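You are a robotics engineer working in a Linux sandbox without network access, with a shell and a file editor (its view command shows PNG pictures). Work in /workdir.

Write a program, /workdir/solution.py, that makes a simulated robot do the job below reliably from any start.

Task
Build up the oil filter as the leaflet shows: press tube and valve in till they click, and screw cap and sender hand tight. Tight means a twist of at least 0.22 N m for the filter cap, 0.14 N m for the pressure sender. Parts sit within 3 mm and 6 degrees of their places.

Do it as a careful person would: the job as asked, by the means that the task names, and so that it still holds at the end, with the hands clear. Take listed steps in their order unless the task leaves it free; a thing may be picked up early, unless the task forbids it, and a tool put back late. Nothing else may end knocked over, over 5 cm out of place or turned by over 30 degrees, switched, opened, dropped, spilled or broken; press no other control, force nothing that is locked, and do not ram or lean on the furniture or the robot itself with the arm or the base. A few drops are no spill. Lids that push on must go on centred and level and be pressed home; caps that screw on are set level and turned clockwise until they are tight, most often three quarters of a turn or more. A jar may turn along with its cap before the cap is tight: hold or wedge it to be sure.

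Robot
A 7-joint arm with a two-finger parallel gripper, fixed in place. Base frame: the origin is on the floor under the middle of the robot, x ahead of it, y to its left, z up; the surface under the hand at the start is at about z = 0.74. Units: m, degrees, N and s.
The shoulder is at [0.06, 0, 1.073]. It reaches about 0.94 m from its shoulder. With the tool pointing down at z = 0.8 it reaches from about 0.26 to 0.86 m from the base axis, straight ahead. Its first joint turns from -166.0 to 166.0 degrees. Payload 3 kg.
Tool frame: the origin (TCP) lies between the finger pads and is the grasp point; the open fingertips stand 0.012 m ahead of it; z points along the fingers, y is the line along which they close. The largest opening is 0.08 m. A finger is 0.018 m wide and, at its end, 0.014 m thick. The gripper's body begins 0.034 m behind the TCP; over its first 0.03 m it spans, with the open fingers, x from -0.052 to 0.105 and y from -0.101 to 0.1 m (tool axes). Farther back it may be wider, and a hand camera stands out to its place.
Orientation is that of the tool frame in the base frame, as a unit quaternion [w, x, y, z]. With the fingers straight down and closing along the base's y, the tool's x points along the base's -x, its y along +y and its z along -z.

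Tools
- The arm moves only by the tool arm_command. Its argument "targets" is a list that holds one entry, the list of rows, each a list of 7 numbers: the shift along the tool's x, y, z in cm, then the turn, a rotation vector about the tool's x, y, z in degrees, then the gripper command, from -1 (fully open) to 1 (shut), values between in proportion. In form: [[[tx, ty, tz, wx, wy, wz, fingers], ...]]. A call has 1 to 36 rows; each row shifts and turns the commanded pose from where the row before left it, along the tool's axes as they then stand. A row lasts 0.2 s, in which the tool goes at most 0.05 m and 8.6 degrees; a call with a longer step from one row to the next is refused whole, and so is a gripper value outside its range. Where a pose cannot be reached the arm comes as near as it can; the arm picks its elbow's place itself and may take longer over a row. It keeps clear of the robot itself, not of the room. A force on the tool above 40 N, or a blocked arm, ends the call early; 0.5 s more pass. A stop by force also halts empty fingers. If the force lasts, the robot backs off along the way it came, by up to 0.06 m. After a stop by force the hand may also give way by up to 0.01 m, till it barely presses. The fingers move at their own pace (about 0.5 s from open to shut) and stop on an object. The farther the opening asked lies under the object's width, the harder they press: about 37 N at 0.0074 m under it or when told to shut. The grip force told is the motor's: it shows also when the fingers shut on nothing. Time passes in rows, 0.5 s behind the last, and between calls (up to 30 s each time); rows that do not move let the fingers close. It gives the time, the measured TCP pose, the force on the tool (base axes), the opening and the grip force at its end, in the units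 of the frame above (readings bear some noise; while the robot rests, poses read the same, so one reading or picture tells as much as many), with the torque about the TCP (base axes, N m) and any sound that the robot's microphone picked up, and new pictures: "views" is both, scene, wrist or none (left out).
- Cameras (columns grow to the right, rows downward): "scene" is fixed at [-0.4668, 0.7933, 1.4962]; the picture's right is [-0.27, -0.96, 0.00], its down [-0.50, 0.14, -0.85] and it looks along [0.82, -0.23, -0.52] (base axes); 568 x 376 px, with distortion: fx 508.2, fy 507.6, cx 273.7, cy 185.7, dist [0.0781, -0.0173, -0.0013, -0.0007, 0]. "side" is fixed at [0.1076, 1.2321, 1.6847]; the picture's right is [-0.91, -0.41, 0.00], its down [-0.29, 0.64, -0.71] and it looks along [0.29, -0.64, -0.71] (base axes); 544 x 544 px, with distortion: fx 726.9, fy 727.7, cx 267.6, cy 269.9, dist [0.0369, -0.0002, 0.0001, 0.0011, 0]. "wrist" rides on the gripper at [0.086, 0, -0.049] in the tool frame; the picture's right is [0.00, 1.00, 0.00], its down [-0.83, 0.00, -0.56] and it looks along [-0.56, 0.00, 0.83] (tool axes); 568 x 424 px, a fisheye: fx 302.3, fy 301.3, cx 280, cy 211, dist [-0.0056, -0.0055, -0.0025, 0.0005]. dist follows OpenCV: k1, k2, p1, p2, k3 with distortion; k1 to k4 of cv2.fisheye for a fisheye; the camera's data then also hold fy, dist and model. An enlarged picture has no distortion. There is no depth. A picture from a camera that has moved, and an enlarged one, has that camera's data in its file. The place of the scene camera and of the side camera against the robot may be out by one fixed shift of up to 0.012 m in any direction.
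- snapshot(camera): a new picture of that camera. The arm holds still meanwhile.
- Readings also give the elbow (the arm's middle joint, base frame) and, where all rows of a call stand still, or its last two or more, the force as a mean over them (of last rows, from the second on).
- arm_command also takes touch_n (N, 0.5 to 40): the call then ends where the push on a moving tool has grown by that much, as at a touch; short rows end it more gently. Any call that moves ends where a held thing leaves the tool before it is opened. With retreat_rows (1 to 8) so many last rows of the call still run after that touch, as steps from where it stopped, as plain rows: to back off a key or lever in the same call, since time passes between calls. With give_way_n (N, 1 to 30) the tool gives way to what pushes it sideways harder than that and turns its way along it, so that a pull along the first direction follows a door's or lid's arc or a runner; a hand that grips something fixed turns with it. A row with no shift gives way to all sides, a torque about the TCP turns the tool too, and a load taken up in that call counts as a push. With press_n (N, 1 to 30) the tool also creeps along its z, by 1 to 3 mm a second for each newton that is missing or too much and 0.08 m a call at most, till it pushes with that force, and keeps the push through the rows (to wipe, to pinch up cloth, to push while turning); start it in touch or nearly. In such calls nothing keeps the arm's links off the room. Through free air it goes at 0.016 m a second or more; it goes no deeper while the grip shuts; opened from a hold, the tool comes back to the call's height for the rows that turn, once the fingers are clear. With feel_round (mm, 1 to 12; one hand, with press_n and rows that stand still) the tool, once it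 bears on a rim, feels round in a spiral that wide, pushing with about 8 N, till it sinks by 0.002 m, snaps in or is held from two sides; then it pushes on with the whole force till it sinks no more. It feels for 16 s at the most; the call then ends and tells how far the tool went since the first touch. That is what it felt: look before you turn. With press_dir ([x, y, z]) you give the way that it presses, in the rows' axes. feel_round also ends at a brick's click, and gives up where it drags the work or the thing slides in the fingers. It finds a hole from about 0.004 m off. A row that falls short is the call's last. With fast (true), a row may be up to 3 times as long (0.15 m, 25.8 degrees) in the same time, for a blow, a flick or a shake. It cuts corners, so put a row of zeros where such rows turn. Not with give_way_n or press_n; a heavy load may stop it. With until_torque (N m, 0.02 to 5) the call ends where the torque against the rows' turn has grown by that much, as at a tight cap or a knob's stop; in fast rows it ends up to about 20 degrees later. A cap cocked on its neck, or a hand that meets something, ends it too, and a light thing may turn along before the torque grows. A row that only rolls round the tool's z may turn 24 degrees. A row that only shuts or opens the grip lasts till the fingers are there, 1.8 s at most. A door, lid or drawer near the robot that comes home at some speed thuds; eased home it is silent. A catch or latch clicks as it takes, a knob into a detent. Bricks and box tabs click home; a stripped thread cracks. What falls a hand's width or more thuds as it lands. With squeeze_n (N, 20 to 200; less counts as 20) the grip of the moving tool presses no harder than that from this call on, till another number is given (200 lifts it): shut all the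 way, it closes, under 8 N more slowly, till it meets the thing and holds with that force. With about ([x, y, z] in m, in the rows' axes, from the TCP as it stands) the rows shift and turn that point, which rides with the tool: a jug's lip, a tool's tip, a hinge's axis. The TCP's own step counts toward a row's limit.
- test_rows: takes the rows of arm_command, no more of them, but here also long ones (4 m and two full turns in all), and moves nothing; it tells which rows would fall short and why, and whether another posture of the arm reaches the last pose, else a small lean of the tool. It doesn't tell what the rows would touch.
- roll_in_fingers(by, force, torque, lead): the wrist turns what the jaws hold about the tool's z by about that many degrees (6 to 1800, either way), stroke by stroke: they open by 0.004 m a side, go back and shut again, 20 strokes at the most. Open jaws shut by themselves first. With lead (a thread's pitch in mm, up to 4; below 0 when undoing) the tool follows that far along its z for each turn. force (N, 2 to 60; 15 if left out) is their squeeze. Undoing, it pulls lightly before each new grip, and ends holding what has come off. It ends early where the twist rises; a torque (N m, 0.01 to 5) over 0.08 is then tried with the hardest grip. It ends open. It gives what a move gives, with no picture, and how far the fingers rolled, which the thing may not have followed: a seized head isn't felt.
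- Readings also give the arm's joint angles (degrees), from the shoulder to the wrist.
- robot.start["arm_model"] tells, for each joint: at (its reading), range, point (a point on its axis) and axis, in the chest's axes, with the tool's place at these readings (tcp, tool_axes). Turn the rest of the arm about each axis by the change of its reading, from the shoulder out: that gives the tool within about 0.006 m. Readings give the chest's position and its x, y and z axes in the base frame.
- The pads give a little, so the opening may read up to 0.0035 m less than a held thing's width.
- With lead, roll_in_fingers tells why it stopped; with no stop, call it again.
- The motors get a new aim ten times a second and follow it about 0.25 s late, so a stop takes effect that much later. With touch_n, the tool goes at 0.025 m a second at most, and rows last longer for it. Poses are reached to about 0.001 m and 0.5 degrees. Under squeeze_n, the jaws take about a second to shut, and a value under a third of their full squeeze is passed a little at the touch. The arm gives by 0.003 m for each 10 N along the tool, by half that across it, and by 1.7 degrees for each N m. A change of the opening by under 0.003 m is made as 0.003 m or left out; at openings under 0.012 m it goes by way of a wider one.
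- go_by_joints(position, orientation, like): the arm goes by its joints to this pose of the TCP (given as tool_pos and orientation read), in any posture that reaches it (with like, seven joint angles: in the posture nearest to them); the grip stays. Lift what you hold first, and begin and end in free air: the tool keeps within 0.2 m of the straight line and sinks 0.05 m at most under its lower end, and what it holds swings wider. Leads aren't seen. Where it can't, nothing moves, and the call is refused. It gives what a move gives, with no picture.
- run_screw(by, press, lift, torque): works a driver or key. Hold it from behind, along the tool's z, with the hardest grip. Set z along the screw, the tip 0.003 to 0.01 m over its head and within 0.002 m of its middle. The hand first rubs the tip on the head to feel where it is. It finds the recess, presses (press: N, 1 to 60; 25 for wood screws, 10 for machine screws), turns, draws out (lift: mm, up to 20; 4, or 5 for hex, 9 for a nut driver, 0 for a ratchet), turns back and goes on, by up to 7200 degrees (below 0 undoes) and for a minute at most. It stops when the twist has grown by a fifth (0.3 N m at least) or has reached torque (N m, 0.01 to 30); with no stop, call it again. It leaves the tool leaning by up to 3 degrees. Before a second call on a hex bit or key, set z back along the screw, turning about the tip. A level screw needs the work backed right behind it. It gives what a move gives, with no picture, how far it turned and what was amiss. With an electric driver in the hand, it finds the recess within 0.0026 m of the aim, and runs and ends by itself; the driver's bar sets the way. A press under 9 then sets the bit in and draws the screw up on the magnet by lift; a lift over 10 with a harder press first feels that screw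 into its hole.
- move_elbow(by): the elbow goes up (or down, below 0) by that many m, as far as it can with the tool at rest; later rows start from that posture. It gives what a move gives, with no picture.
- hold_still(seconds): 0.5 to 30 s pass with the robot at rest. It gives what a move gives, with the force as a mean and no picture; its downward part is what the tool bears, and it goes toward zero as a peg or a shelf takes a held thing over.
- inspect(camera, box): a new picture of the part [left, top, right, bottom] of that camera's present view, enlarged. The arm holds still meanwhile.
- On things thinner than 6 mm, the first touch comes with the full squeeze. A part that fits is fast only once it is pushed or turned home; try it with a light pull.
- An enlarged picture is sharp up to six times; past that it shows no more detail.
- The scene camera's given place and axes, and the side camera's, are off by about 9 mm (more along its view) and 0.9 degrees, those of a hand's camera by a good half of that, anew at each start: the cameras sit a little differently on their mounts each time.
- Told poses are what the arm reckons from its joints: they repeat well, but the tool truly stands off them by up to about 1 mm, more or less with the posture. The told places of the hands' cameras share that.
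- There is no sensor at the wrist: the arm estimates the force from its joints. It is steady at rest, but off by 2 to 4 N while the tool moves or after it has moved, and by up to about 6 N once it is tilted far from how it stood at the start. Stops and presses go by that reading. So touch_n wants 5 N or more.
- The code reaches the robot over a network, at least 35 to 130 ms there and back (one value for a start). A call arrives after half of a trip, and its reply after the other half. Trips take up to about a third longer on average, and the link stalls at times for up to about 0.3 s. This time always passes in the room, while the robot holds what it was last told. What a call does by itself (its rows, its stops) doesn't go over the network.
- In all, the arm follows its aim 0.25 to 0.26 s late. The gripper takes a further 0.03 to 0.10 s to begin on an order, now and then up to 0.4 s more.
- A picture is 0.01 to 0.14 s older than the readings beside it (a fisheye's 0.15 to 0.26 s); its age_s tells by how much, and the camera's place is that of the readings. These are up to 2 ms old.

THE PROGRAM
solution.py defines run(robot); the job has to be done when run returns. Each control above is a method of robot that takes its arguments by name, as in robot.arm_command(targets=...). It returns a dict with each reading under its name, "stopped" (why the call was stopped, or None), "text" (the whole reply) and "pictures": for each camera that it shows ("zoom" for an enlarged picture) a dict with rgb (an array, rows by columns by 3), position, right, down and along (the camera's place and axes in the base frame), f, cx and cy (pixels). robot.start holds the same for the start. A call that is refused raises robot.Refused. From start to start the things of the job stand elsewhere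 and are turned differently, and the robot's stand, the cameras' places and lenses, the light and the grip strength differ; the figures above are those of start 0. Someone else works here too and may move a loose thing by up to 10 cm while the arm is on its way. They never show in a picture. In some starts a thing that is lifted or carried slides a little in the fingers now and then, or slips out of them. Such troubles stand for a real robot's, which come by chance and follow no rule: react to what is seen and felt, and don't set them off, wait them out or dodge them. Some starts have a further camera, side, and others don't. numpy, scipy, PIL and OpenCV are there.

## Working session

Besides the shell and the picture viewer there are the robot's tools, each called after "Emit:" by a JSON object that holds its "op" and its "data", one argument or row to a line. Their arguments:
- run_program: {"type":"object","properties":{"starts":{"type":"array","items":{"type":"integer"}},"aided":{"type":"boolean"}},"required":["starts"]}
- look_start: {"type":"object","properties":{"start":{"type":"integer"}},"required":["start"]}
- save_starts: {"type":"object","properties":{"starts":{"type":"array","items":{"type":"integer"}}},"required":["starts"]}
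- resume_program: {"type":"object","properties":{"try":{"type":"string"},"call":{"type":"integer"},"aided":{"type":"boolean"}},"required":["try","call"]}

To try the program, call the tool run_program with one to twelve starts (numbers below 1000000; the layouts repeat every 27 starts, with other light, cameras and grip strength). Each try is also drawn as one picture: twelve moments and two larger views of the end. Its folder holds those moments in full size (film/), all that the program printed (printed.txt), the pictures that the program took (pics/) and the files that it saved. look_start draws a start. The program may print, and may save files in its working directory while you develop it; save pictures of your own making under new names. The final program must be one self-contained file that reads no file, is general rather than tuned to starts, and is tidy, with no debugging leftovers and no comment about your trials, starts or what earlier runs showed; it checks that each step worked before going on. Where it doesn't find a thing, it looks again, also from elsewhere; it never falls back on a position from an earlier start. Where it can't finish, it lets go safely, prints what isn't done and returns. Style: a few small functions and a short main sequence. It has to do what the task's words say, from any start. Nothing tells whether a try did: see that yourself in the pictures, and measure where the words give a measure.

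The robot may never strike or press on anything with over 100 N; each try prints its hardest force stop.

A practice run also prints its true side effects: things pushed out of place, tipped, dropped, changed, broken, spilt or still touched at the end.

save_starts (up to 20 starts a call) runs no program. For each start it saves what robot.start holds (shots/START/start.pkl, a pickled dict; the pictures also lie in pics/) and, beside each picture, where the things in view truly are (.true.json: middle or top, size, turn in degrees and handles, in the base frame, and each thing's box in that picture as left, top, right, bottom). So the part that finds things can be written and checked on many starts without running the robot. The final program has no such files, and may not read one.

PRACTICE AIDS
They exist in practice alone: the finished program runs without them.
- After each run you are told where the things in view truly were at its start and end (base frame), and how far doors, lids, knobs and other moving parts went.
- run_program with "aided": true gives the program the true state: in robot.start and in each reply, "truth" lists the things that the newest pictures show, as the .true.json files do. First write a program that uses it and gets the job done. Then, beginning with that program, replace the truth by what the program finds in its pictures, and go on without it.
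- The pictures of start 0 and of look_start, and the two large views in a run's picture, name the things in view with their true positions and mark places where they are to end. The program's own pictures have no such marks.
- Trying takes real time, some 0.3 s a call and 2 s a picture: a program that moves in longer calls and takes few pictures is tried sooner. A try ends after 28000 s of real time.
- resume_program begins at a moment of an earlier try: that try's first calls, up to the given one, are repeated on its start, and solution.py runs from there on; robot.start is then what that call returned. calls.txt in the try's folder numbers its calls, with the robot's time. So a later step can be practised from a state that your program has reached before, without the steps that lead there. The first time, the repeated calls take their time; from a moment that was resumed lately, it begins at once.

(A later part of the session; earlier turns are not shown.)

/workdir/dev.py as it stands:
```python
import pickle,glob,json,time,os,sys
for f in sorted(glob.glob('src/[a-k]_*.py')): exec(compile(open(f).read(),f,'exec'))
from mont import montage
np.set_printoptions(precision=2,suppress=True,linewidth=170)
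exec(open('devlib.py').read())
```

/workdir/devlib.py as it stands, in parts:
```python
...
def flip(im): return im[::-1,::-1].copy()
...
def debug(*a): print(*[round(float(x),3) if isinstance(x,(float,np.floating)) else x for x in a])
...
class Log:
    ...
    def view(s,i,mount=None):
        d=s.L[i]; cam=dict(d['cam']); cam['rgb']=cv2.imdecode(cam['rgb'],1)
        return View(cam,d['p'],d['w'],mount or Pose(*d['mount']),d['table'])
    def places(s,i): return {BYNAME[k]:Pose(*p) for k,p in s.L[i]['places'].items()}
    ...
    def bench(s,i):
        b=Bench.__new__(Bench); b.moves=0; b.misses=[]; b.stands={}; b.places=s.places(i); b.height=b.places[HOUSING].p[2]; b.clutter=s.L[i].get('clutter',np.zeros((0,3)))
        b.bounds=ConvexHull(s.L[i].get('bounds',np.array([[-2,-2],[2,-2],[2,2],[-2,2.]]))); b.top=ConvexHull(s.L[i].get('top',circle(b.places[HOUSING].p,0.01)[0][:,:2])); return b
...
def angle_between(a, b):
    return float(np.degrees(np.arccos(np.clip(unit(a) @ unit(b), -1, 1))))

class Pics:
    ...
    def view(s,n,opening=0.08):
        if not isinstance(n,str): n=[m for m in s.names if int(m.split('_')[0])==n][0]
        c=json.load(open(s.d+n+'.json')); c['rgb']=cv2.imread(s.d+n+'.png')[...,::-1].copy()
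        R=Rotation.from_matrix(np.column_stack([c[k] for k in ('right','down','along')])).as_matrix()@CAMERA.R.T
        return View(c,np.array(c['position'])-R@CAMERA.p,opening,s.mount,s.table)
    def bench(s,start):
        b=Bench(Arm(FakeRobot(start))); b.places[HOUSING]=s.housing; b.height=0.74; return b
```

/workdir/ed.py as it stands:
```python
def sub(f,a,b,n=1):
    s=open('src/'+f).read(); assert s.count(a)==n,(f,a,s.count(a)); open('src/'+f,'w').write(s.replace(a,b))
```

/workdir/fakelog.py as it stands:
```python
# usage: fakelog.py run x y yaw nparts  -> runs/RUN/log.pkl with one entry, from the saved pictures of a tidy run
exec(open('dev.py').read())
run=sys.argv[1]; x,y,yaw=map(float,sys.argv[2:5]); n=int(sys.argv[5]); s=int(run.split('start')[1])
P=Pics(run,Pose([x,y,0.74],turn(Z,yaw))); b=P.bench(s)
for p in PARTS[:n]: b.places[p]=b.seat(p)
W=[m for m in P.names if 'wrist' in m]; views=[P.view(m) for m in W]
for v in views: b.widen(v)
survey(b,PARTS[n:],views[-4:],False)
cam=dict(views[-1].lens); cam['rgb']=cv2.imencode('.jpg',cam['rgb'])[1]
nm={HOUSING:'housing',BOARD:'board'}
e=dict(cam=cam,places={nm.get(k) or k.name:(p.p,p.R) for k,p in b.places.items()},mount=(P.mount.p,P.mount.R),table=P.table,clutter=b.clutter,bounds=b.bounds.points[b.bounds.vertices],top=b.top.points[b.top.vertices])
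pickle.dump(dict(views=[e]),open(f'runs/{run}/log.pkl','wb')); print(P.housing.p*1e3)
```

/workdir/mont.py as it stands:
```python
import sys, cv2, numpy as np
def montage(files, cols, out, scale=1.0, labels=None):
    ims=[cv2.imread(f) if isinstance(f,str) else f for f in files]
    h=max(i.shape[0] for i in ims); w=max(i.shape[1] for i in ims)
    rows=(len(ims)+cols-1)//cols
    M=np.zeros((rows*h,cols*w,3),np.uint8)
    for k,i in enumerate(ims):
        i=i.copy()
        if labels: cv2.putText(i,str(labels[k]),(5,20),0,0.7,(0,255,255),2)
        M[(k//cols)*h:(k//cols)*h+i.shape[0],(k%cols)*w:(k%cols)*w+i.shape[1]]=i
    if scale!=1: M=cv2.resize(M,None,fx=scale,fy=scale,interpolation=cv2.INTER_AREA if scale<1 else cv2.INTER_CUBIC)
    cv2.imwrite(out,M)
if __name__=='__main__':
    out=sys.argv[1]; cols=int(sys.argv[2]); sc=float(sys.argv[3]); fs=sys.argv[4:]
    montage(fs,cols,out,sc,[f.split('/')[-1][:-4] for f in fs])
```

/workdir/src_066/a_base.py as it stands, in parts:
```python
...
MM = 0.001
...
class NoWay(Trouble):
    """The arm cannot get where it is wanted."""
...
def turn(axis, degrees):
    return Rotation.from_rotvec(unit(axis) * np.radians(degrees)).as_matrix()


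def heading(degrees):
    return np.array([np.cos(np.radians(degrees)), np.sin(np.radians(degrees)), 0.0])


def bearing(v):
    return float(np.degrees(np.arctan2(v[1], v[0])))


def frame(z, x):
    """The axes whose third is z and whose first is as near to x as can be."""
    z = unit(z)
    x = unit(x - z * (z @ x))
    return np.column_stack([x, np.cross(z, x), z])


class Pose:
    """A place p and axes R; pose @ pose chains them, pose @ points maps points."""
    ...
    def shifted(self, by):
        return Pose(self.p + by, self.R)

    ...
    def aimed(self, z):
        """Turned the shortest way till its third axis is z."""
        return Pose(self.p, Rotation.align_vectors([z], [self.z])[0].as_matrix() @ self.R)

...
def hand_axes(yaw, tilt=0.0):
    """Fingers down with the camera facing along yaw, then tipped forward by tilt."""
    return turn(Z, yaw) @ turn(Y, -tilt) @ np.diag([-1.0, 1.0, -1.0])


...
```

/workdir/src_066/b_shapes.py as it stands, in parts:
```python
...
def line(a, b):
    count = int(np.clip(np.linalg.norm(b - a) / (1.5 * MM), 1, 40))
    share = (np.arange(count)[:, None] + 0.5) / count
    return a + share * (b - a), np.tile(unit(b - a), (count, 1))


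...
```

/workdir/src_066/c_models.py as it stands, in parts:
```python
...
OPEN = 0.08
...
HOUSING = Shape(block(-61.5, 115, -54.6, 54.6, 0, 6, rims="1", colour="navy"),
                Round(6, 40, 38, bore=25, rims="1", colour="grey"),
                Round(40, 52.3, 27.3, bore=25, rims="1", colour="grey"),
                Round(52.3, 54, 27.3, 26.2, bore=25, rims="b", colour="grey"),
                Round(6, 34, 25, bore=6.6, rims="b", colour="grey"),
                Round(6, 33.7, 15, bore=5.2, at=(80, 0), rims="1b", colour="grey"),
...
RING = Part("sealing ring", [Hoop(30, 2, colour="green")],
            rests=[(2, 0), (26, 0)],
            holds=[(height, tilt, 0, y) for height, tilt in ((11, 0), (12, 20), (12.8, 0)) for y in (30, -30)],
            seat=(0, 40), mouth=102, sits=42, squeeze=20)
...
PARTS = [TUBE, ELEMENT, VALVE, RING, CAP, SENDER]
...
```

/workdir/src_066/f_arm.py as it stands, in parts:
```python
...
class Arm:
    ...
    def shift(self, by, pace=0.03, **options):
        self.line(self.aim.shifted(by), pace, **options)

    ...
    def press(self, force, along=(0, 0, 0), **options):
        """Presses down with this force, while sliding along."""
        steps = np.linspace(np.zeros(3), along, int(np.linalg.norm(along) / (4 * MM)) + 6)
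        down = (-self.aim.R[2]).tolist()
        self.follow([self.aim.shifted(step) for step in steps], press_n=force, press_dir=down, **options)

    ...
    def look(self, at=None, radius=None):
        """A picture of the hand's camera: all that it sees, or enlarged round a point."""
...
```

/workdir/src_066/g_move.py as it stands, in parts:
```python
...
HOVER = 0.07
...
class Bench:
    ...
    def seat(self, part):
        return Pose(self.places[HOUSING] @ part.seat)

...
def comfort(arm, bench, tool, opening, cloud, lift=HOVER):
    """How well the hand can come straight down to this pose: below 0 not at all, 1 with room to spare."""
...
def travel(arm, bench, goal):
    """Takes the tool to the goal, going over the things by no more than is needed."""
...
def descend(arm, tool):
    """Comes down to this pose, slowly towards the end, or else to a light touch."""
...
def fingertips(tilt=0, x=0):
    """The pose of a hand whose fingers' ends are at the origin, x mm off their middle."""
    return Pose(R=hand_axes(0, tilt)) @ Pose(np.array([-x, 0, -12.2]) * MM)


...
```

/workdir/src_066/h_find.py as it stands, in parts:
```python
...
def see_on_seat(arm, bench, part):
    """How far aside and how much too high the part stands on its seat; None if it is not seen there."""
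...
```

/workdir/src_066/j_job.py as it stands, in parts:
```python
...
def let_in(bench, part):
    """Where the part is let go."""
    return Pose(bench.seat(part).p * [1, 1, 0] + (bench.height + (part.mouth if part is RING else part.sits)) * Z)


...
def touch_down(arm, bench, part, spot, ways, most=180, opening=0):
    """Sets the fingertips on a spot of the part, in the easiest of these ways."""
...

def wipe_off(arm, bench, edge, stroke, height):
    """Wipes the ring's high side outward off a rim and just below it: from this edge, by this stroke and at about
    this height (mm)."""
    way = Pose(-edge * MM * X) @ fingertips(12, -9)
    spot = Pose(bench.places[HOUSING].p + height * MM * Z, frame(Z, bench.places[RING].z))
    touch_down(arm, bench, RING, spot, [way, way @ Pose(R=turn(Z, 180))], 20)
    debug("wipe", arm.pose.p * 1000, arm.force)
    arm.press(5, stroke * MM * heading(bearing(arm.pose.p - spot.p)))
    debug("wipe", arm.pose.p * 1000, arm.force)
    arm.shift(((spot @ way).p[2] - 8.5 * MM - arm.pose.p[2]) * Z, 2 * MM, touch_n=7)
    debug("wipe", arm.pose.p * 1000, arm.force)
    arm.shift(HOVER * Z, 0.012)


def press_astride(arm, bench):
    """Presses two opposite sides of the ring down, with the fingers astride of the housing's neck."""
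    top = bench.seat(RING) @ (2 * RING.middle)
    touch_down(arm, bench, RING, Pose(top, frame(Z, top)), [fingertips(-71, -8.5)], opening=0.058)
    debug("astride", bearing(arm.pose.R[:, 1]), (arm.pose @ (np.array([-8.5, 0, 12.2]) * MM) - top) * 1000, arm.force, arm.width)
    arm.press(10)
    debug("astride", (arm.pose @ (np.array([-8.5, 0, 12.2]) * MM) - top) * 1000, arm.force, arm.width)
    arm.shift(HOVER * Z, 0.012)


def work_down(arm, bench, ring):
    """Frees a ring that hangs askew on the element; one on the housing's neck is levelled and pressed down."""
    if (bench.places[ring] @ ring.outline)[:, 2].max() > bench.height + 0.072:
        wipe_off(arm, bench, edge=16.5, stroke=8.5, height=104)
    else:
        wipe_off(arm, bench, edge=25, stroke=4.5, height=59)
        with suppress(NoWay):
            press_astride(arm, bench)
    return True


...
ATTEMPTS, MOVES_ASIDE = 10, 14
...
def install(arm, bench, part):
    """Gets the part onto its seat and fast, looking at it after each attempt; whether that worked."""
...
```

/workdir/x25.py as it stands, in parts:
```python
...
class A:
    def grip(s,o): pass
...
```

View /workdir/v/a.png

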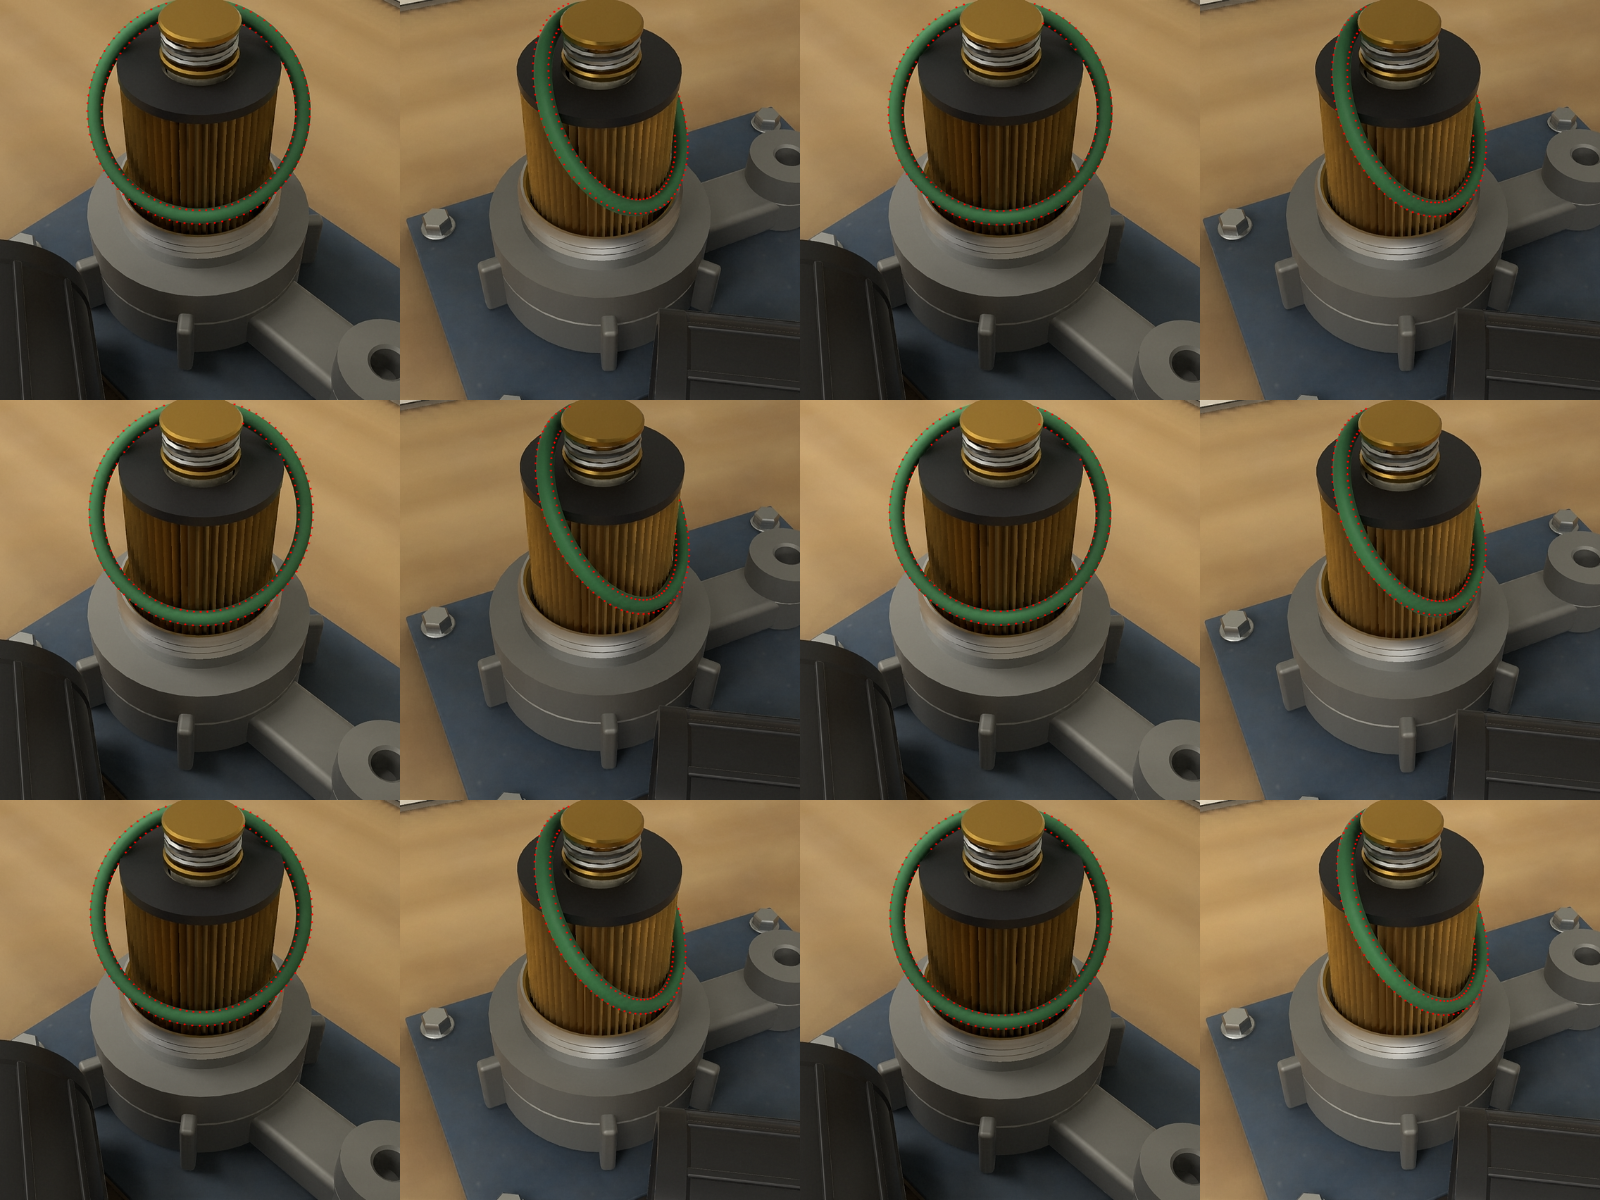

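```bash
cd /workdir && sed -n 1,169p src/g_move.py; cat exp_run.sh
```

```text
# ---------------------------------------------------------------- moving among the things

HOVER = 0.07


def depth_in(hull, P):
    return -(P[..., :2] @ hull.equations[:, :2].T + hull.equations[:, 2]).max(-1)


class Bench:
    """What is known of the table: its height, the outline of its top, the places of the things, points on whatever
    else is on it, and the bounds within which there is no wall. Of the work: how the parts stand on their seats,
    how often one has been moved aside, and the tool's poses in which a grip has failed."""

    def __init__(self, arm):
        self.height, self.places, self.clutter = 0.74, {}, np.zeros((0, 3))
        self.stands, self.moves, self.misses = {}, 0, []
        hand = arm.pose @ PALM.outline
        start = np.vstack([circle(np.zeros(3), 0.3)[0], *[hand + 0.03 * heading(45 * k) for k in range(8)]])
        self.top, self.bounds = ConvexHull(circle(arm.pose.p, 0.01)[0][:, :2]), ConvexHull(start[:, :2])

    def cells(self, low, high, step, place=Pose()):
        return (place @ lattice([*low, 0], [*high, step], step)[:, :, 0]) * [1, 1, 0] + self.height * Z

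    def widen(self, view):
        """Takes in the bare table that the view shows."""
        cells = self.cells((-1.2, -1.2), (1.2, 1.2), 0.01)
        bare = cells[ndimage.binary_erosion(view.shows(cells, "wood") > 0.6, iterations=3)][:, :2]
        self.top, self.bounds = (ConvexHull(np.vstack([hull.points[hull.vertices], bare]))
                                 for hull in (self.top, self.bounds))

    def in_reach(self, cells):
        """Those of the cells that are on the table and within the arm's reach."""
        return cells[(depth_in(self.top, cells) > -0.03) & (np.linalg.norm(cells[..., :2], axis=-1) < 0.95)]

    def room(self, P):
        """How far the points stay off the table and the bounds."""
        return min(P[:, 2].min() - self.height, depth_in(self.bounds, P).min())

    def ground(self, middle, reach, step):
        """Cells round a point, on the table or on the housing's plate."""
        cells = self.cells((-reach, -reach), (reach, reach), step, Pose(middle))
        cells = cells[np.linalg.norm((cells - middle)[..., :2], axis=2) < reach]
        cells[self.under(HOUSING, cells), 2] += HOUSING.pieces[0].z1
        return cells

    def under(self, shape, cells):
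        """Which of the table's cells the shape's base covers."""
        return shape.pieces[0].distance(self.places[shape].inv @ cells + 3 * MM * Z) < 0

    def seat(self, part):
        return Pose(self.places[HOUSING] @ part.seat)

    def others(self, *shapes):
        return [(shape, pose) for shape, pose in self.places.items() if shape not in shapes]

    def cloud(self, *without):
        return np.vstack([self.clutter, *[pose @ shape.skin for shape, pose in self.others(*without)]])

    def gap(self, shape, pose, cloud):
        """How far the shape stays off these and the cloud's points."""
        local = pose.inv @ cloud
        local = local[((local > shape.outline.min(0) - 0.03) & (local < shape.outline.max(0) + 0.03)).all(1)]
        return shape.distance(local).min(initial=self.room(pose @ shape.outline))

    def hand_room(self, tool, opening, cloud):
        """The room round the hand beyond the least that it needs."""
        return min(self.gap(PALM, tool, cloud) - 5 * MM, 4 * self.gap(fingers(opening), tool, cloud))

    def arm_room(self, joints, cloud):
        balls = np.linspace(joints[3], joints[5], 8)
        return np.linalg.norm(cloud[::5, None] - balls, axis=2).min(initial=self.room(balls)) - 0.075


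def comfort(arm, bench, tool, opening, cloud, lift=HOVER):
    """How well the hand can come straight down to this pose: below 0 not at all, 1 with room to spare."""
    if any(np.linalg.norm(tool.p - miss.p) < 5 * MM and tool.z @ miss.z > 0.96
           and abs(tool.R[:, 1] @ miss.R[:, 1]) > 0.96 for miss in bench.misses):
        return -1.0
    room = 1.0
    for height in np.arange(0, lift + 0.02, 0.02):
        room = min(room, bench.hand_room(tool.shifted(height * Z), opening, cloud) / 0.012)
        if room < 0:
            return room
    above = arm.kin.posture(tool.shifted(lift * Z))
    q = None if above is None else arm.kin.solve(tool, above, ease=False)
    if q is None:
        return -1.0
    slack = (min(arm.kin.margin(q), arm.kin.margin(above)) - 4) / 12
    return min(room, slack, bench.arm_room(arm.kin.chain(q)[1], cloud) / 0.02)


def way_is_free(arm, bench, start, end, cloud):
    """Whether the arm and its load stay clear from posture to posture."""
    for q in np.linspace(start, end, int(np.abs(end - start).max() / 0.07) + 2):
        tool, joints, _ = arm.kin.chain(q)
        load = bench.gap(arm.load, tool @ arm.held, cloud) if arm.load else 1
        if min(bench.hand_room(tool, OPEN, cloud), bench.arm_room(joints, cloud), load) < 0.012:
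            return False
    return True


def raised(tool, height):
    """The pose that much higher, and drawn towards the robot where that is much."""
    return tool.shifted(height * Z - max(0, height - 0.05) * 0.6 * heading(bearing(tool.p)))


def travel(arm, bench, goal):
    """Takes the tool to the goal, going over the things by no more than is needed."""
    cloud = bench.cloud(arm.load)
    for up, down in sorted(product((0, 0.05, 0.1, 0.17, 0.25), repeat=2), key=sum):
        start, end = raised(arm.aim, up), raised(goal, down)
        here, there = arm.kin.solve(start, arm.q, ease=False), arm.kin.posture(end)
        if here is None or there is None or not way_is_free(arm, bench, here, there, cloud):
            continue
        if up:
            arm.line(raised(arm.aim, min(up, 0.05)))
            arm.line(start)
        arm.swing(end, there)
        if down and not arm.stopped:
            arm.line(raised(goal, min(down, 0.05)))
            arm.line(goal)
        if arm.stopped:
            raise Trouble("the arm was stopped on its way: " + arm.stopped)
        return
    raise NoWay("there is no free way for the arm")


def go_to_see(arm, bench, target, distance, side=0, pitch=56, subject=None):
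    """Points the camera at the target, from about so many degrees to the side and above, where nothing
    but the subject hides it."""
    cloud = bench.cloud()
    blockers = [(shape, pose.inv) for shape, pose in bench.others(subject)
                if shape.distance(pose.inv @ target[None]) > 0.012]
    for more_side, more_pitch in sorted(product(range(-120, 121, 30), (0, 12, -12, 24, -24)),
                                        key=lambda more: abs(more[0]) + 2 * abs(more[1])):
        tool = Pose(R=hand_axes(bearing(target) + side + more_side, 55.8 - pitch - more_pitch))
        eye = target - distance * (tool @ CAMERA).z
        tool = tool.shifted(eye - tool @ CAMERA.p)
        if any(shape.hides(into @ target[None], into @ eye)[0] for shape, into in blockers):
            continue
        if bench.hand_room(tool, OPEN, cloud) > 0.02 and comfort(arm, bench, tool, OPEN, cloud, 0) > 0.4:
            return travel(arm, bench, tool)
    raise NoWay("there is no place to look from")


def descend(arm, tool):
    """Comes down to this pose, slowly towards the end, or else to a light touch."""
    arm.line(tool.shifted(0.012 * Z), 0.01, touch_n=8)
    if not arm.stopped:
        arm.line(tool, 2.5 * MM, touch_n=7)
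    if arm.stopped:
        arm.ease_off()


def fingertips(tilt=0, x=0):
    """The pose of a hand whose fingers' ends are at the origin, x mm off their middle."""
    return Pose(R=hand_axes(0, tilt)) @ Pose(np.array([-x, 0, -12.2]) * MM)


def touch_with_fingertips(arm, bench, tool, opening=0):
    """Brings the fingers down till they bear on something, with the tool in about this pose."""
    arm.grip(opening, 20)
    travel(arm, bench, tool.shifted(HOVER * Z))
    arm.line(tool.shifted(0.01 * Z), 0.01, touch_n=8)
    if not arm.stopped:
        arm.line(tool.shifted(-0.01 * Z), 2 * MM, touch_n=7)
# usage: exp_run.sh file  -> solution.py whose main is replaced by the file's
cat src/[a-z]_*.py dbg.py $1 > solution.py
```

```bash
cd /workdir && python - <<'E'
from ed import sub
sub('j_job.py','wipe_off(arm, bench, edge=16.5, stroke=8.5, height=104)','wipe_off(arm, bench, edge=12.5, stroke=12.5, height=104)')
E
python fakelog.py 067_start586 0.406 0.598 -45 3
cat > /tmp/body.py <<'E'
    bench.stands[RING]=see_on_seat(arm, bench, RING)
    print(install(arm, bench, RING))
E
python resume.py 067_start586 0 3 0.08 /tmp/body.py; grep -n "def easiest" -A16 src/*.py
```

```text
survey filter cap (1.5, 90, array([350., 512., 773.])) (1.15, 90, array([346., 529., 773.]))
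survey sealing ring (1.73, 0, array([551., 438., 766.]))
survey pressure sender (1.66, 96, array([405., 357., 751.])) (1.09, 95, array([420., 364., 751.]))
board [0.93, 0.69, 0.66, 0.54, 0.52, 0.5] 13.845
[405.8  596.42 740.  ]
src/i_carry.py:5:def easiest(arm, bench, pose, hold, opening, cloud, most=180):
src/i_carry.py-6-    """The most comfortable tool pose with this hold on a round thing in this pose, turned round it by so many
src/i_carry.py-7-    degrees at the most: its comfort, and the pose."""
src/i_carry.py-8-    best = (0.0, None)
src/i_carry.py-9-    for spin in sorted(range(-most, most + 1, 10), key=abs):
src/i_carry.py-10-        tool, cost = pose @ Pose(R=turn(Z, spin)) @ hold, abs(spin) / 1000
src/i_carry.py-11-        if tool.z[2] < 0.1 and abs(tool.R[2, 1]) < 0.55 and best[0] < 1 - cost:
src/i_carry.py-12-            best = max(best, (comfort(arm, bench, tool, opening, cloud) * (1 - cost), tool), key=first)
src/i_carry.py-13-    return best
src/i_carry.py-14-
src/i_carry.py-15-
src/i_carry.py-16-def plan(arm, bench, part, holds, target):
src/i_carry.py-17-    """The best way to take the part and have it at the target: its comfort, the hold, and the tool's poses
src/i_carry.py-18-    here and there."""
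src/i_carry.py-19-    best, pose, cloud = (0.0, None, None, None), squared(part, bench.places[part]), bench.cloud(part)
src/i_carry.py-20-    for hold, liking in zip(holds, np.linspace(1, 0.8, len(holds))):
src/i_carry.py-21-        if best[0] < 0.9 * liking:
```

Emit:
{"op": "resume_program", "data": {
  "try": "067_start586",
  "call": 279
}}

```text
start 586: the program ran to its end; ended at 961 s after 125 calls; force stops 0; side effects: none; picture: runs/068_start586/film.png
truly, at the start (base frame, m): filter element middle [0.401, 0.754, 0.771], turned 20.0 degrees; sealing ring middle [0.552, 0.439, 0.766], turned -76.0 degrees; centre tube middle [0.642, 0.487, 0.783], turned -76.0 degrees; bypass valve middle [0.508, 0.597, 0.751], turned -47.0 degrees; filter cap middle [0.35, 0.513, 0.773], turned -76.0 degrees; pressure sender middle [0.478, 0.666, 0.751], turned -71.0 degrees
truly, at the end (base frame, m): filter element middle [0.407, 0.597, 0.807], turned 12.0 degrees; sealing ring middle [0.408, 0.592, 0.824], turned -66.0 degrees; centre tube middle [0.407, 0.598, 0.803], turned -57.0 degrees; bypass valve middle [0.407, 0.598, 0.842], turned -3.0 degrees; filter cap middle [0.35, 0.513, 0.773], turned -76.0 degrees; pressure sender middle [0.406, 0.358, 0.751], turned -48.0 degrees; parts board middle [0.591, 0.449, 0.752], turned -76.0 degrees; slim relay middle [0.124, 0.822, 0.763], turned -45.0 degrees; leaflet middle [0.634, 0.811, 0.873], turned -48.0 degrees; cube relay middle [0.163, 0.862, 0.763], turned -45.0 degrees; fuse puller middle [0.203, 0.902, 0.765], turned -45.0 degrees; relay carrier middle [0.145, 0.88, 0.748], turned -45.0 degrees; cube relay middle [0.087, 0.859, 0.763], turned -45.0 degrees; slim relay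 middle [0.127, 0.899, 0.763], turned -45.0 degrees; cube relay middle [0.166, 0.938, 0.763], turned -45.0 degrees
False
```

```bash
cd /workdir; ls runs/068_start586; cat runs/068_start586/debug.txt 2>/dev/null | head -60 | cut -c1-220; cat dbg.py | head -80
```

```text
calls.txt
debug.txt
film
film.png
log.pkl
pics
printed.txt
solution.py
  [pic 0 close_views]  [pic 1 close_views]seat sealing ring 0.917 0.792 [ 0.79 -3.75 41.8 ] 50.44  -90.343
===== sealing ring work_down [ 5.34 65.73] t 1618.697
touch 0.805
wipe [402.1 621.3 857.4] [2.1 1.5 1.1]
wipe [401.2 632.  845.9] [ 2.5 -0.9  0.4]
wipe [401.3 632.  846.2] [ 2.5 -1.   0.5]
  [pic 2 close_views]  [pic 3 close_views]seat sealing ring 0.878 0.766 [ 3.   -3.76 41.51] 47.635  -78.201
===== sealing ring work_down [ 6.16 64.49] t 1699.084
touch 0.832
wipe [401.3 621.1 858. ] [0.1 1.4 2.7]
wipe [398.9 632.  846.3] [ 1.4 -0.5  0.4]
wipe [399.1 631.9 846.4] [ 1.4 -0.6  0.3]
  [pic 4 close_views]  [pic 5 close_views]seat sealing ring 0.91 0.744 [ 1.96 -5.46 40.7 ] 48.668  -78.588
===== sealing ring work_down [ 7.29 64.05] t 1785.443
touch 0.828
wipe [401.2 621.8 858.2] [1.4 1.1 2.2]
wipe [399.1 632.4 848.8] [ 2.1 -1.   0.3]
wipe [399.  632.3 845. ] [ 0.1 -0.4  0.2]
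  [pic 6 close_views]  [pic 7 close_views]seat sealing ring 0.893 0.762 [ 2.06 -5.05 41.34] 48.871  -79.443
===== sealing ring work_down [ 6.93 64.76] t 1871.379
touch 0.821
wipe [401.8 620.8 859. ] [1.8 0.7 1.8]
wipe [400.  632.1 848.7] [ 1.  -0.9 -1. ]
wipe [399.8 631.9 844.9] [2.2 0.1 0.3]
  [pic 8 close_views]  [pic 9 close_views]seat sealing ring 0.886 0.722 [ 2.07 -5.57 42.08] 49.13  -79.19
===== sealing ring work_down [ 7.44 65.58] t 1959.232
touch 0.823
wipe [401.5 621.7 858.1] [1.1 1.6 1.8]
wipe [399.6 632.2 847.7] [1.9 0.  0.3]
wipe [399.8 632.1 845.4] [1.8 0.8 0.2]
  [pic 10 close_views]  [pic 11 close_views]seat sealing ring 0.879 0.76 [ 1.68 -3.56 41.39] 45.876  -80.103
===== sealing ring work_down [ 5.34 63.75] t 2042.76
touch 0.815
wipe [402.  621.3 857.6] [0.2 1.6 2. ]
wipe [399.9 632.1 847.1] [ 2.4 -0.7  0. ]
wipe [400.2 632.7 846.2] [ 1.6 -1.5  0. ]
  [pic 12 close_views]  [pic 13 close_views]seat sealing ring 0.905 0.776 [ 1.85 -4.51 41.52] 48.597  -80.962
===== sealing ring work_down [ 6.34 64.84] t 2129.923
touch 0.809
wipe [401.5 621.8 857.8] [1.5 0.3 2.4]
wipe [399.8 632.5 849.1] [ 2.2  0.8 -0.4]
wipe [399.9 632.3 844.9] [2.5 0.  0.7]
  [pic 14 close_views]  [pic 15 close_views]seat sealing ring 0.88 0.76 [ 2.18 -4.92 41.58] 48.772  -79.141
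===== sealing ring work_down [ 6.86 64.96] t 2228.165
touch 0.823
wipe [400.6 621.1 858.9] [0.3 1.1 2.1]
wipe [398.5 632.  848. ] [ 1.9  0.  -0.3]
wipe [398.4 632.3 845.4] [2.2 0.  0. ]
  [pic 16 close_views]  [pic 17 close_views]seat sealing ring 0.889 0.75 [ 2.36 -4.91 41.08] 49.059  -80.46
===== sealing ring work_down [ 6.92 64.55] t 2312.228
touch 0.813
wipe [401.5 621.  858.7] [0.5 1.5 2.8]
wipe [398.9 632.3 848.5] [ 2.5 -0.4  1.3]
wipe [399.4 632.1 845.5] [ 1.1 -0.1  0.5]
  [pic 18 close_views]  [pic 19 close_views]seat sealing ring 0.899 0.758 [ 1.99 -5.34 41.24] 48.808  -79.118
===== sealing ring work_down [ 7.18 64.64] t 2391.5
touch 0.823
wipe [400.8 621.7 858.3] [0.3 2.5 3.6]
wipe [398.1 632.4 850.2] [1.8 0.2 0.5]
wipe [398.4 632.5 845.4] [ 1.8 -0.1  0.2]


# ---- development logging
import pickle, time, sys
np.set_printoptions(precision=2, suppress=True, linewidth=170)
LOG = []
T0 = time.time()
_look = Arm.look
def _logged(self, at=None, radius=None):
    v = _look(self, at, radius)
    cam = dict(v.lens); cam['rgb'] = cv2.imencode('.png', v.rgb)[1]
    f = sys._getframe(1)
    LOG.append(dict(tag=f.f_code.co_name, by=f.f_back.f_code.co_name, cam=cam, p=v.tool.p, w=v.opening, table=v.table,
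                    mount=(self.mount.p, self.mount.R), truth=dict(TRUTH), held=self.load and (self.held.p, self.held.R), load=self.load and self.load.name,
                    clutter=BENCH[0].clutter, bounds=BENCH[0].bounds.points[BENCH[0].bounds.vertices], top=BENCH[0].top.points[BENCH[0].top.vertices], q=self.q,
                    places={NAME(k): (p.p, p.R) for k, p in BENCH[0].places.items()}))
    debug('  [pic %d %s]' % (len(LOG) - 1, LOG[-1]['tag']), end='')
    return v
Arm.look = _logged
BENCH = []
_init = Bench.__init__
def _binit(self, arm):
    _init(self, arm); BENCH.append(self)
Bench.__init__ = _binit
def NAME(k): return 'housing' if k is HOUSING else 'board' if k is BOARD else k.name
_note = Arm.note
def _noted(self, reply):
    _note(self, reply)
    if reply.get('heard') or 'heard' in reply['text']: debug('  HEARD', reply.get('heard'), 't', reply['t'])
    if reply['stopped'] and 'as much as was asked' not in reply['stopped']: debug('  STOP', reply['stopped'][:110], 't', reply['t'], self.force)
Arm.note = _noted
def debug(*a, end='\n'):
    print(*[round(float(x),3) if isinstance(x,(float,np.floating)) else x for x in a],file=DBG,flush=True,end=end)
DBG=open('debug.txt','w')
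TRUTH = {}
def err(part, pose):
    t = TRUTH.get(part.name)
    return '' if t is None else 'ERR %s tilt %.1f/%s' % (((pose @ part.middle - t['centre']) * 1000).round(1), angle_between(pose.z, Z), t.get('tilt'))
class Spy:
    def __init__(self, robot): self.r = robot; self.start = robot.start; self.Refused = robot.Refused
    def __getattr__(self, name):
        def call(**k):
            reply = getattr(self.r, name)(**k)
            if name in ('inspect', 'snapshot'):
                TRUTH.clear(); TRUTH.update({t['name']: t for t in reply.get('truth') or []})
            return reply
        return call
def run(robot):
    try:
        main(Spy(robot))
    finally:
        pickle.dump(dict(views=LOG), open('log.pkl', 'wb')); debug('time',time.time()-T0)

def angle_between(a, b):
    return float(np.degrees(np.arccos(np.clip(unit(a) @ unit(b), -1, 1))))
```

```bash
cd /workdir && sed -n 14,110p src/i_carry.py
```

```text
def plan(arm, bench, part, holds, target):
    """The best way to take the part and have it at the target: its comfort, the hold, and the tool's poses
    here and there."""
    best, pose, cloud = (0.0, None, None, None), squared(part, bench.places[part]), bench.cloud(part)
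    for hold, liking in zip(holds, np.linspace(1, 0.8, len(holds))):
        if best[0] < 0.9 * liking:
            ease, take = easiest(arm, bench, pose, hold, hold.opening, cloud)
            if ease * liking > best[0]:
                ease_there, give = easiest(arm, bench, squared(part, target), hold, hold.width + 2 * MM, cloud)
                best = max(best, (min(ease, ease_there) * liking, hold, take, give), key=first)
    return best


def pick(arm, bench, part, hold, take):
    """Takes the part in this hold, with the tool in this pose, and lifts it."""
    pose = bench.places[part]
    arm.grip(OPEN)
    travel(arm, bench, take.shifted(HOVER * Z))
    view = arm.look(pose @ part.middle, 0.025 + 0.8 * part.radius)
    seen, edges = fit(part, pose, Pose(pose.p), (3, 3, 0, 0, 0, 0), [view], bench.others(part), (1, 1, 0, 0, 0, 0))
    debug("hover", edges, (seen.p - pose.p) * 1000, err(part, seen))
    if edges < 0.45:
        raise Trouble("it is no longer where it was")
    take, bench.places[part] = take.shifted(seen.p - pose.p), seen
    bench.misses.append(take)
    arm.grip(hold.opening)
    descend(arm, take)
    if arm.pose.p[2] > take.p[2] + 3 * MM:
        raise Trouble("the hand met something")
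    arm.grip(0, 20)
    debug("grip", arm.width, hold.width, (arm.pose.p - take.p) * 1000, arm.force)
    if abs(arm.width - hold.width) > 2.5 * MM + 0.08 * hold.width:
        raise Trouble("the fingers did not close on it")
    bench.misses.remove(take)
    arm.load, arm.hold, arm.held = part, hold, arm.pose.inv @ seen
    arm.grip(0, part.squeeze)
    arm.shift(HOVER * Z, 0.015)
    check_load(arm)


def check_load(arm):
    if arm.width < arm.hold.width / 2:
        arm.load = None
        raise Trouble("it slipped out of the fingers")


def see_load(arm, bench):
    """Measures how the part sits in the fingers: near where it was, or else slid or swung between the pads; the ring
    may also tip about its cord. Returns how far the housing then seems off its place."""
    part, pads, found = arm.load, arm.pose @ Pose(6 * MM * Z), []
    check_load(arm)
    view = arm.look(arm.pose @ arm.held @ (part.middle / 2), 0.035 + 0.8 * part.radius)
    across, tips = (0, (0, 20, -20)) if part is RING else (2, (0,))
    searches = [(2, 3, 0, 0)] + [(12, 10, swing, tip) for swing in (0, 20, -20, 40, -40) for tip in tips]
    for slide, sway, swing, tip in searches:
        guess = pads @ Pose(R=turn(Y, swing) @ turn(X, tip)) @ pads.inv @ arm.pose @ arm.held
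        reach = (slide, across, slide, sway * (part is RING), sway, 0)
        seen, edges = fit(part, guess, pads, reach, [view], bench.others(part), (0.4, 0.15, 0.4, 0.4, 0.4, 0.4))
        found.append((edges - 0.008 * slide - 0.002 * abs(swing), seen))
        if len(found) > 1 and max(map(first, found)) > 0.75:
            break
    merit, seen = max(found, key=first)
    housing, in_front = bench.places[HOUSING], [(part, seen), *bench.others(part, HOUSING)]
    there, shown = align(HOUSING, housing, ANY_WAY[:2] / 10, [view], MM, in_front, 4)
    debug("load", merit, np.array([f[0] for f in found]), "tool mm", (arm.pose @ arm.held).step_to(seen)[:3] @ arm.pose.R * 1000, "deg", angle_between((arm.pose @ arm.held).z, seen.z), "housing", shown, (there.p - housing.p)[:2] * 1000, err(part, seen))
    if merit < 0.52:
        raise Trouble("it is not seen in the fingers")
    arm.held = arm.pose.inv @ seen
    return (there.p - housing.p) * (shown > 0.6)


def release(arm, opening):
    arm.ease_off()
    arm.load = None
    arm.grip(min(OPEN, opening))


def put_down(arm, bench, tool):
    """Sets the load down with the tool in about this pose."""
    part = arm.load
    travel(arm, bench, tool.shifted(HOVER * Z))
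    check_load(arm)
    descend(arm, tool.shifted(-MM * Z))
    bench.places[part] = arm.pose @ arm.held
    release(arm, arm.hold.opening)
    arm.shift(HOVER * Z, 0.015)


# ---------------------------------------------------------------- freeing parts that are hemmed in

def hemmed_in(arm, bench, part, pose):
    """Whether the part will be hard to take in this pose, once those before it are in."""
    earlier = PARTS[:PARTS.index(part)]
    cloud = np.vstack([bench.cloud(part, *earlier), *[bench.seat(other) @ other.skin for other in earlier]])
    return all(easiest(arm, bench, squared(part, pose), hold, hold.opening, cloud)[0] < 0.25 for hold in part.holds)
```

```bash
cd /workdir && python - <<'E'
import re
s=open('src/j_job.py').read()
a=s.index('def wipe_off('); b=s.index('def press_astride(')
s=s[:a]+'''def turn_level(arm, bench):
    """Takes a ring that hangs on the element's top by its two sides, turns it level and lets it fall."""
    ring, cloud = bench.places[RING], bench.cloud(RING)
    spot = Pose(ring @ RING.middle, frame(Z, ring.z))
    levelled = Pose(let_in(bench, RING).p, ring.aimed(Z).R) @ ring.inv
    takes = [spot @ Pose(R=hand_axes(yaw, tilt)) @ Pose(-7 * MM * Z)
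             for yaw, tilt in product((0, 180), (20, -20, 35, -35, 0, 55, -55))]
    ease, take = max(((min(comfort(arm, bench, tool, OPEN, cloud) for tool in (take, levelled @ take)), take)
                      for take in takes), key=first)
    debug("level", ease, bearing(-take.R[:, 0]), angle_between(take.z, -Z), angle_between((levelled @ take).z, -Z))
    if ease <= 0:
        raise NoWay("the hand cannot get at it")
    travel(arm, bench, take.shifted(HOVER * Z))
    descend(arm, take)
    arm.grip(0.058, 20)
    debug("level", arm.width, arm.force, (arm.pose.p - take.p) * 1000, arm.look(spot.p, 0.07) and "")
    arm.line(levelled @ take, 3 * MM, 5, touch_n=8)
    debug("level", arm.width, arm.force, arm.look(spot.p, 0.07) and "")
    arm.shift(-0.012 * Z, 3 * MM, touch_n=7)
    debug("level", arm.width, arm.force, arm.look(spot.p, 0.07) and "")
    arm.grip(OPEN)
    arm.shift(HOVER * Z, 0.012)


def wipe_off(arm, bench):
    """Wipes the ring's high side outward, off the rim of the housing's neck and just below it."""
    way = Pose(-0.025 * X) @ fingertips(12, -9)
    spot = Pose(bench.places[HOUSING].p + 0.059 * Z, frame(Z, bench.places[RING].z))
    touch_down(arm, bench, RING, spot, [way, way @ Pose(R=turn(Z, 180))], 20)
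    debug("wipe", arm.pose.p * 1000, arm.force)
    arm.press(5, 4.5 * MM * heading(bearing(arm.pose.p - spot.p)))
    debug("wipe", arm.pose.p * 1000, arm.force)
    arm.shift(((spot @ way).p[2] - 8.5 * MM - arm.pose.p[2]) * Z, 2 * MM, touch_n=7)
    debug("wipe", arm.pose.p * 1000, arm.force)
    arm.shift(HOVER * Z, 0.012)


'''+s[b:]
s=s.replace('wipe_off(arm, bench, edge=12.5, stroke=12.5, height=104)','turn_level(arm, bench)').replace('wipe_off(arm, bench, edge=25, stroke=4.5, height=59)','wipe_off(arm, bench)')
open('src/j_job.py','w').write(s)
E
cat > /tmp/body.py <<'E'
    global ATTEMPTS; ATTEMPTS=3
    bench.places[HOUSING]=bench.places[HOUSING].shifted(np.array([0.7,1.2,0])*MM)
    for p in PARTS[:3]: bench.places[p]=bench.seat(p)
    bench.stands[RING]=see_on_seat(arm, bench, RING)
    print(install(arm, bench, RING))
E
python resume.py 067_start586 0 3 0.08 /tmp/body.py
```

```text
(no output)
```

Emit:
{"op": "resume_program", "data": {
  "try": "067_start586",
  "call": 279
}}

```text
start 586: the program ran to its end; ended at 704 s after 21 calls; force stops 0; side effects: none; picture: runs/069_start586/film.png
truly, at the start (base frame, m): filter element middle [0.401, 0.754, 0.771], turned 20.0 degrees; sealing ring middle [0.552, 0.439, 0.766], turned -76.0 degrees; centre tube middle [0.642, 0.487, 0.783], turned -76.0 degrees; bypass valve middle [0.508, 0.597, 0.751], turned -47.0 degrees; filter cap middle [0.35, 0.513, 0.773], turned -76.0 degrees; pressure sender middle [0.478, 0.666, 0.751], turned -71.0 degrees
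truly, at the end (base frame, m): filter element middle [0.407, 0.598, 0.807], turned 12.0 degrees; sealing ring middle [0.407, 0.597, 0.782], turned -82.0 degrees; centre tube middle [0.407, 0.598, 0.803], turned -57.0 degrees; bypass valve middle [0.407, 0.598, 0.842], turned -3.0 degrees; filter cap middle [0.35, 0.513, 0.773], turned -76.0 degrees; pressure sender middle [0.406, 0.358, 0.751], turned -48.0 degrees; parts board middle [0.591, 0.449, 0.752], turned -76.0 degrees; slim relay middle [0.124, 0.822, 0.763], turned -45.0 degrees; leaflet middle [0.634, 0.811, 0.873], turned -48.0 degrees; cube relay middle [0.163, 0.862, 0.763], turned -45.0 degrees; fuse puller middle [0.203, 0.902, 0.765], turned -45.0 degrees; relay carrier middle [0.145, 0.88, 0.748], turned -45.0 degrees; cube relay middle [0.087, 0.859, 0.763], turned -45.0 degrees; slim relay middle [0.127, 0.899, 0.763], turned -45.0 degrees; cube relay middle [0.166, 0.938, 0.763], turned -45.0 degrees
True
```

```bash
cd /workdir; d=$(ls -d runs/*_start586 | tail -1); echo $d; cut -c1-200 $d/debug.txt; cat > x26.py <<'E'
exec(open('dev.py').read())
L=Log(sys.argv[1]); n=len(L.L); idx=[int(a) for a in sys.argv[2:]] or list(range(2,min(n,10)))
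ims=[cv2.resize(flip(L.view(i).rgb[...,::-1]),(360,360)) for i in idx]
while len(ims)%4: ims.append(ims[0]*0)
cv2.imwrite('v/a.png',np.vstack([np.hstack(ims[i:i+4]) for i in range(0,len(ims),4)]))
E
python x26.py $d
```

```text
runs/069_start586
  [pic 0 close_views]  [pic 1 close_views]seat sealing ring 0.916 0.793 [ 0.03 -5.25 42.38] 50.392  -90.412
===== sealing ring work_down [ 6.79 66.3 ] t 23.746
level 0.844 89.588 35.0 15.392
  [pic 2 turn_level]level 0.063 [ 0.   1.  -0.9] [0.49 0.44 0.39] 
  [pic 3 turn_level]level 0.063 [2.  1.  0.4] 
  [pic 4 turn_level]level 0.063 [ 2.2 -0.9  0.7] 
  [pic 5 close_views]  [pic 6 close_views]seat sealing ring 0.924 0.622 [-0.25 -0.14  0.05] 0.847  157.66
done [0.31 0.52]
time 101.362
```

View /workdir/v/a.png

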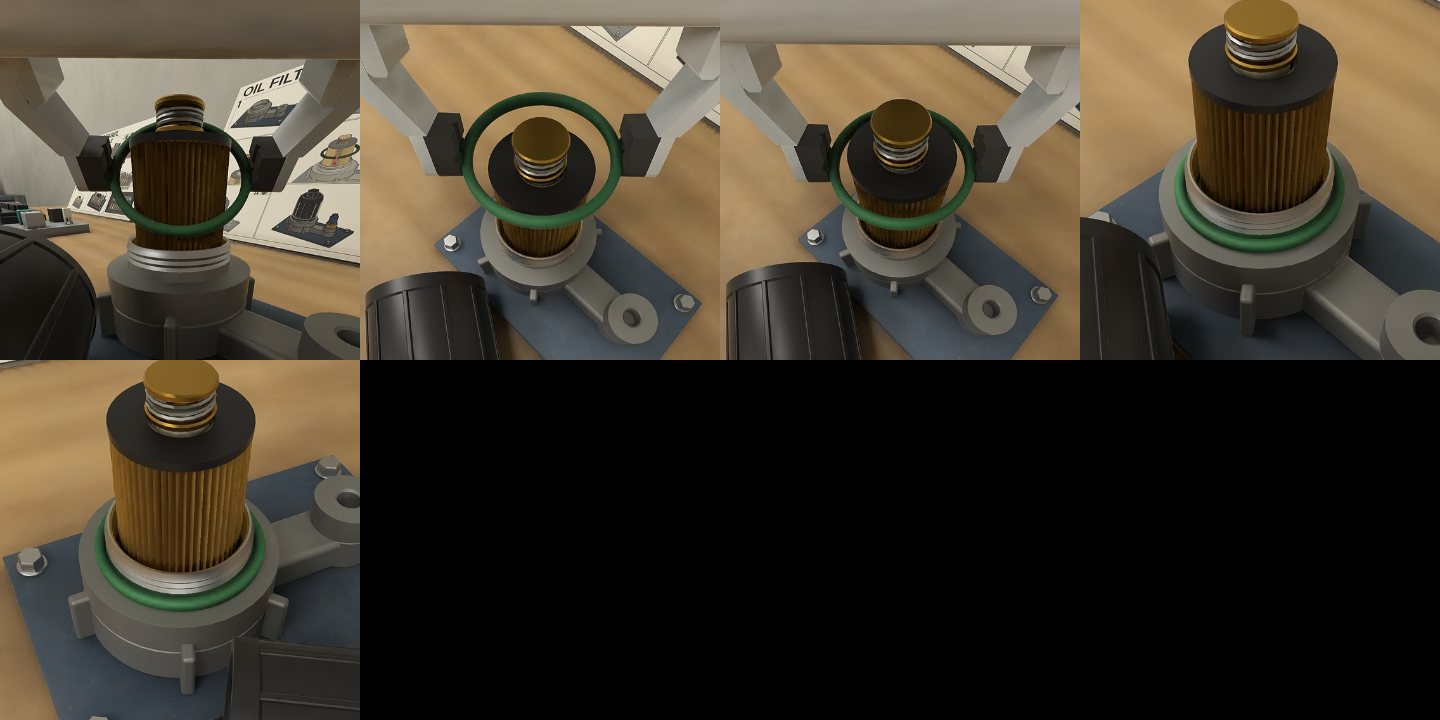

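```bash
cd /workdir && ls runs/*/log.pkl | tr '\n' ' '; cat x24.py | head -30
```

```text
runs/007_start0/log.pkl runs/008_start0/log.pkl runs/009_start0/log.pkl runs/010_start0/log.pkl runs/012_start0/log.pkl runs/013_start0/log.pkl runs/014_start0/log.pkl runs/015_start0/log.pkl runs/016_start0/log.pkl runs/018_start0/log.pkl runs/019_start0/log.pkl runs/023_start0/log.pkl runs/033_start0/log.pkl runs/033_start18/log.pkl runs/033_start4/log.pkl runs/034_start1/log.pkl runs/034_start12/log.pkl runs/034_start18/log.pkl runs/034_start19/log.pkl runs/034_start2/log.pkl runs/034_start22/log.pkl runs/034_start5/log.pkl runs/034_start6/log.pkl runs/034_start7/log.pkl runs/035_start0/log.pkl runs/036_start0/log.pkl runs/037_start0/log.pkl runs/037_start10/log.pkl runs/037_start11/log.pkl runs/037_start2/log.pkl runs/037_start3/log.pkl runs/037_start4/log.pkl runs/038_start0/log.pkl runs/039_start2/log.pkl runs/040_start2/log.pkl runs/041_start12/log.pkl runs/042_start13/log.pkl runs/042_start15/log.pkl runs/042_start28/log.pkl runs/042_start34/log.pkl runs/042_start41/log.pkl runs/042_start45/log.pkl runs/042_start49/log.pkl runs/042_start59/log.pkl runs/043_start16/log.pkl runs/043_start17/log.pkl runs/043_start20/log.pkl runs/043_start21/log.pkl runs/043_start23/log.pkl runs/043_start26/log.pkl runs/043_start34/log.pkl runs/045_start60/log.pkl runs/046_start60/log.pkl runs/050_start420/log.pkl runs/050_start453/log.pkl runs/050_start459/log.pkl runs/051_start425/log.pkl runs/052_start425/log.pkl runs/053_start425/log.pkl runs/054_start425/log.pkl runs/055_start425/log.pkl runs/056_start500/log.pkl runs/056_start501/log.pkl runs/056_start502/log.pkl runs/056_start503/log.pkl runs/056_start506/log.pkl runs/056_start507/log.pkl runs/056_start508/log.pkl runs/057_start519/log.pkl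 runs/058_start544/log.pkl runs/059_start544/log.pkl runs/060_start544/log.pkl runs/061_start544/log.pkl runs/062_start544/log.pkl runs/063_start544/log.pkl runs/064_start544/log.pkl runs/065_start544/log.pkl runs/067_start586/log.pkl runs/068_start586/log.pkl runs/069_start586/log.pkl exec(open('dev.py').read())
import re
for d in ['runs/058_start544']+sorted(glob.glob('runs/05[06]_*')+glob.glob('runs/04[1-3]_*'))[::2]:
    if not os.path.exists(d+'/log.pkl'): continue
    L=Log(d); s=int(d.split('start')[1]); i=0
    if s!=544:
        m=re.search(r'\[pic (\d+) close_views\]seat sealing ring',open(d+'/debug.txt').read())
        if not m: continue
        i=int(m[1])
    b=L.bench(i); arm=Arm(FakeRobot(s)); top=b.seat(RING)@(2*RING.middle); cloud=b.cloud(RING)
    print(d[5:].ljust(13),''.join('#' if comfort(arm,b,Pose(top,frame(Z,top))@Pose(R=turn(Z,spin))@fingertips(-71,-8.5),0.058,cloud)>0 else '.' for spin in range(-180,180,10)))
```

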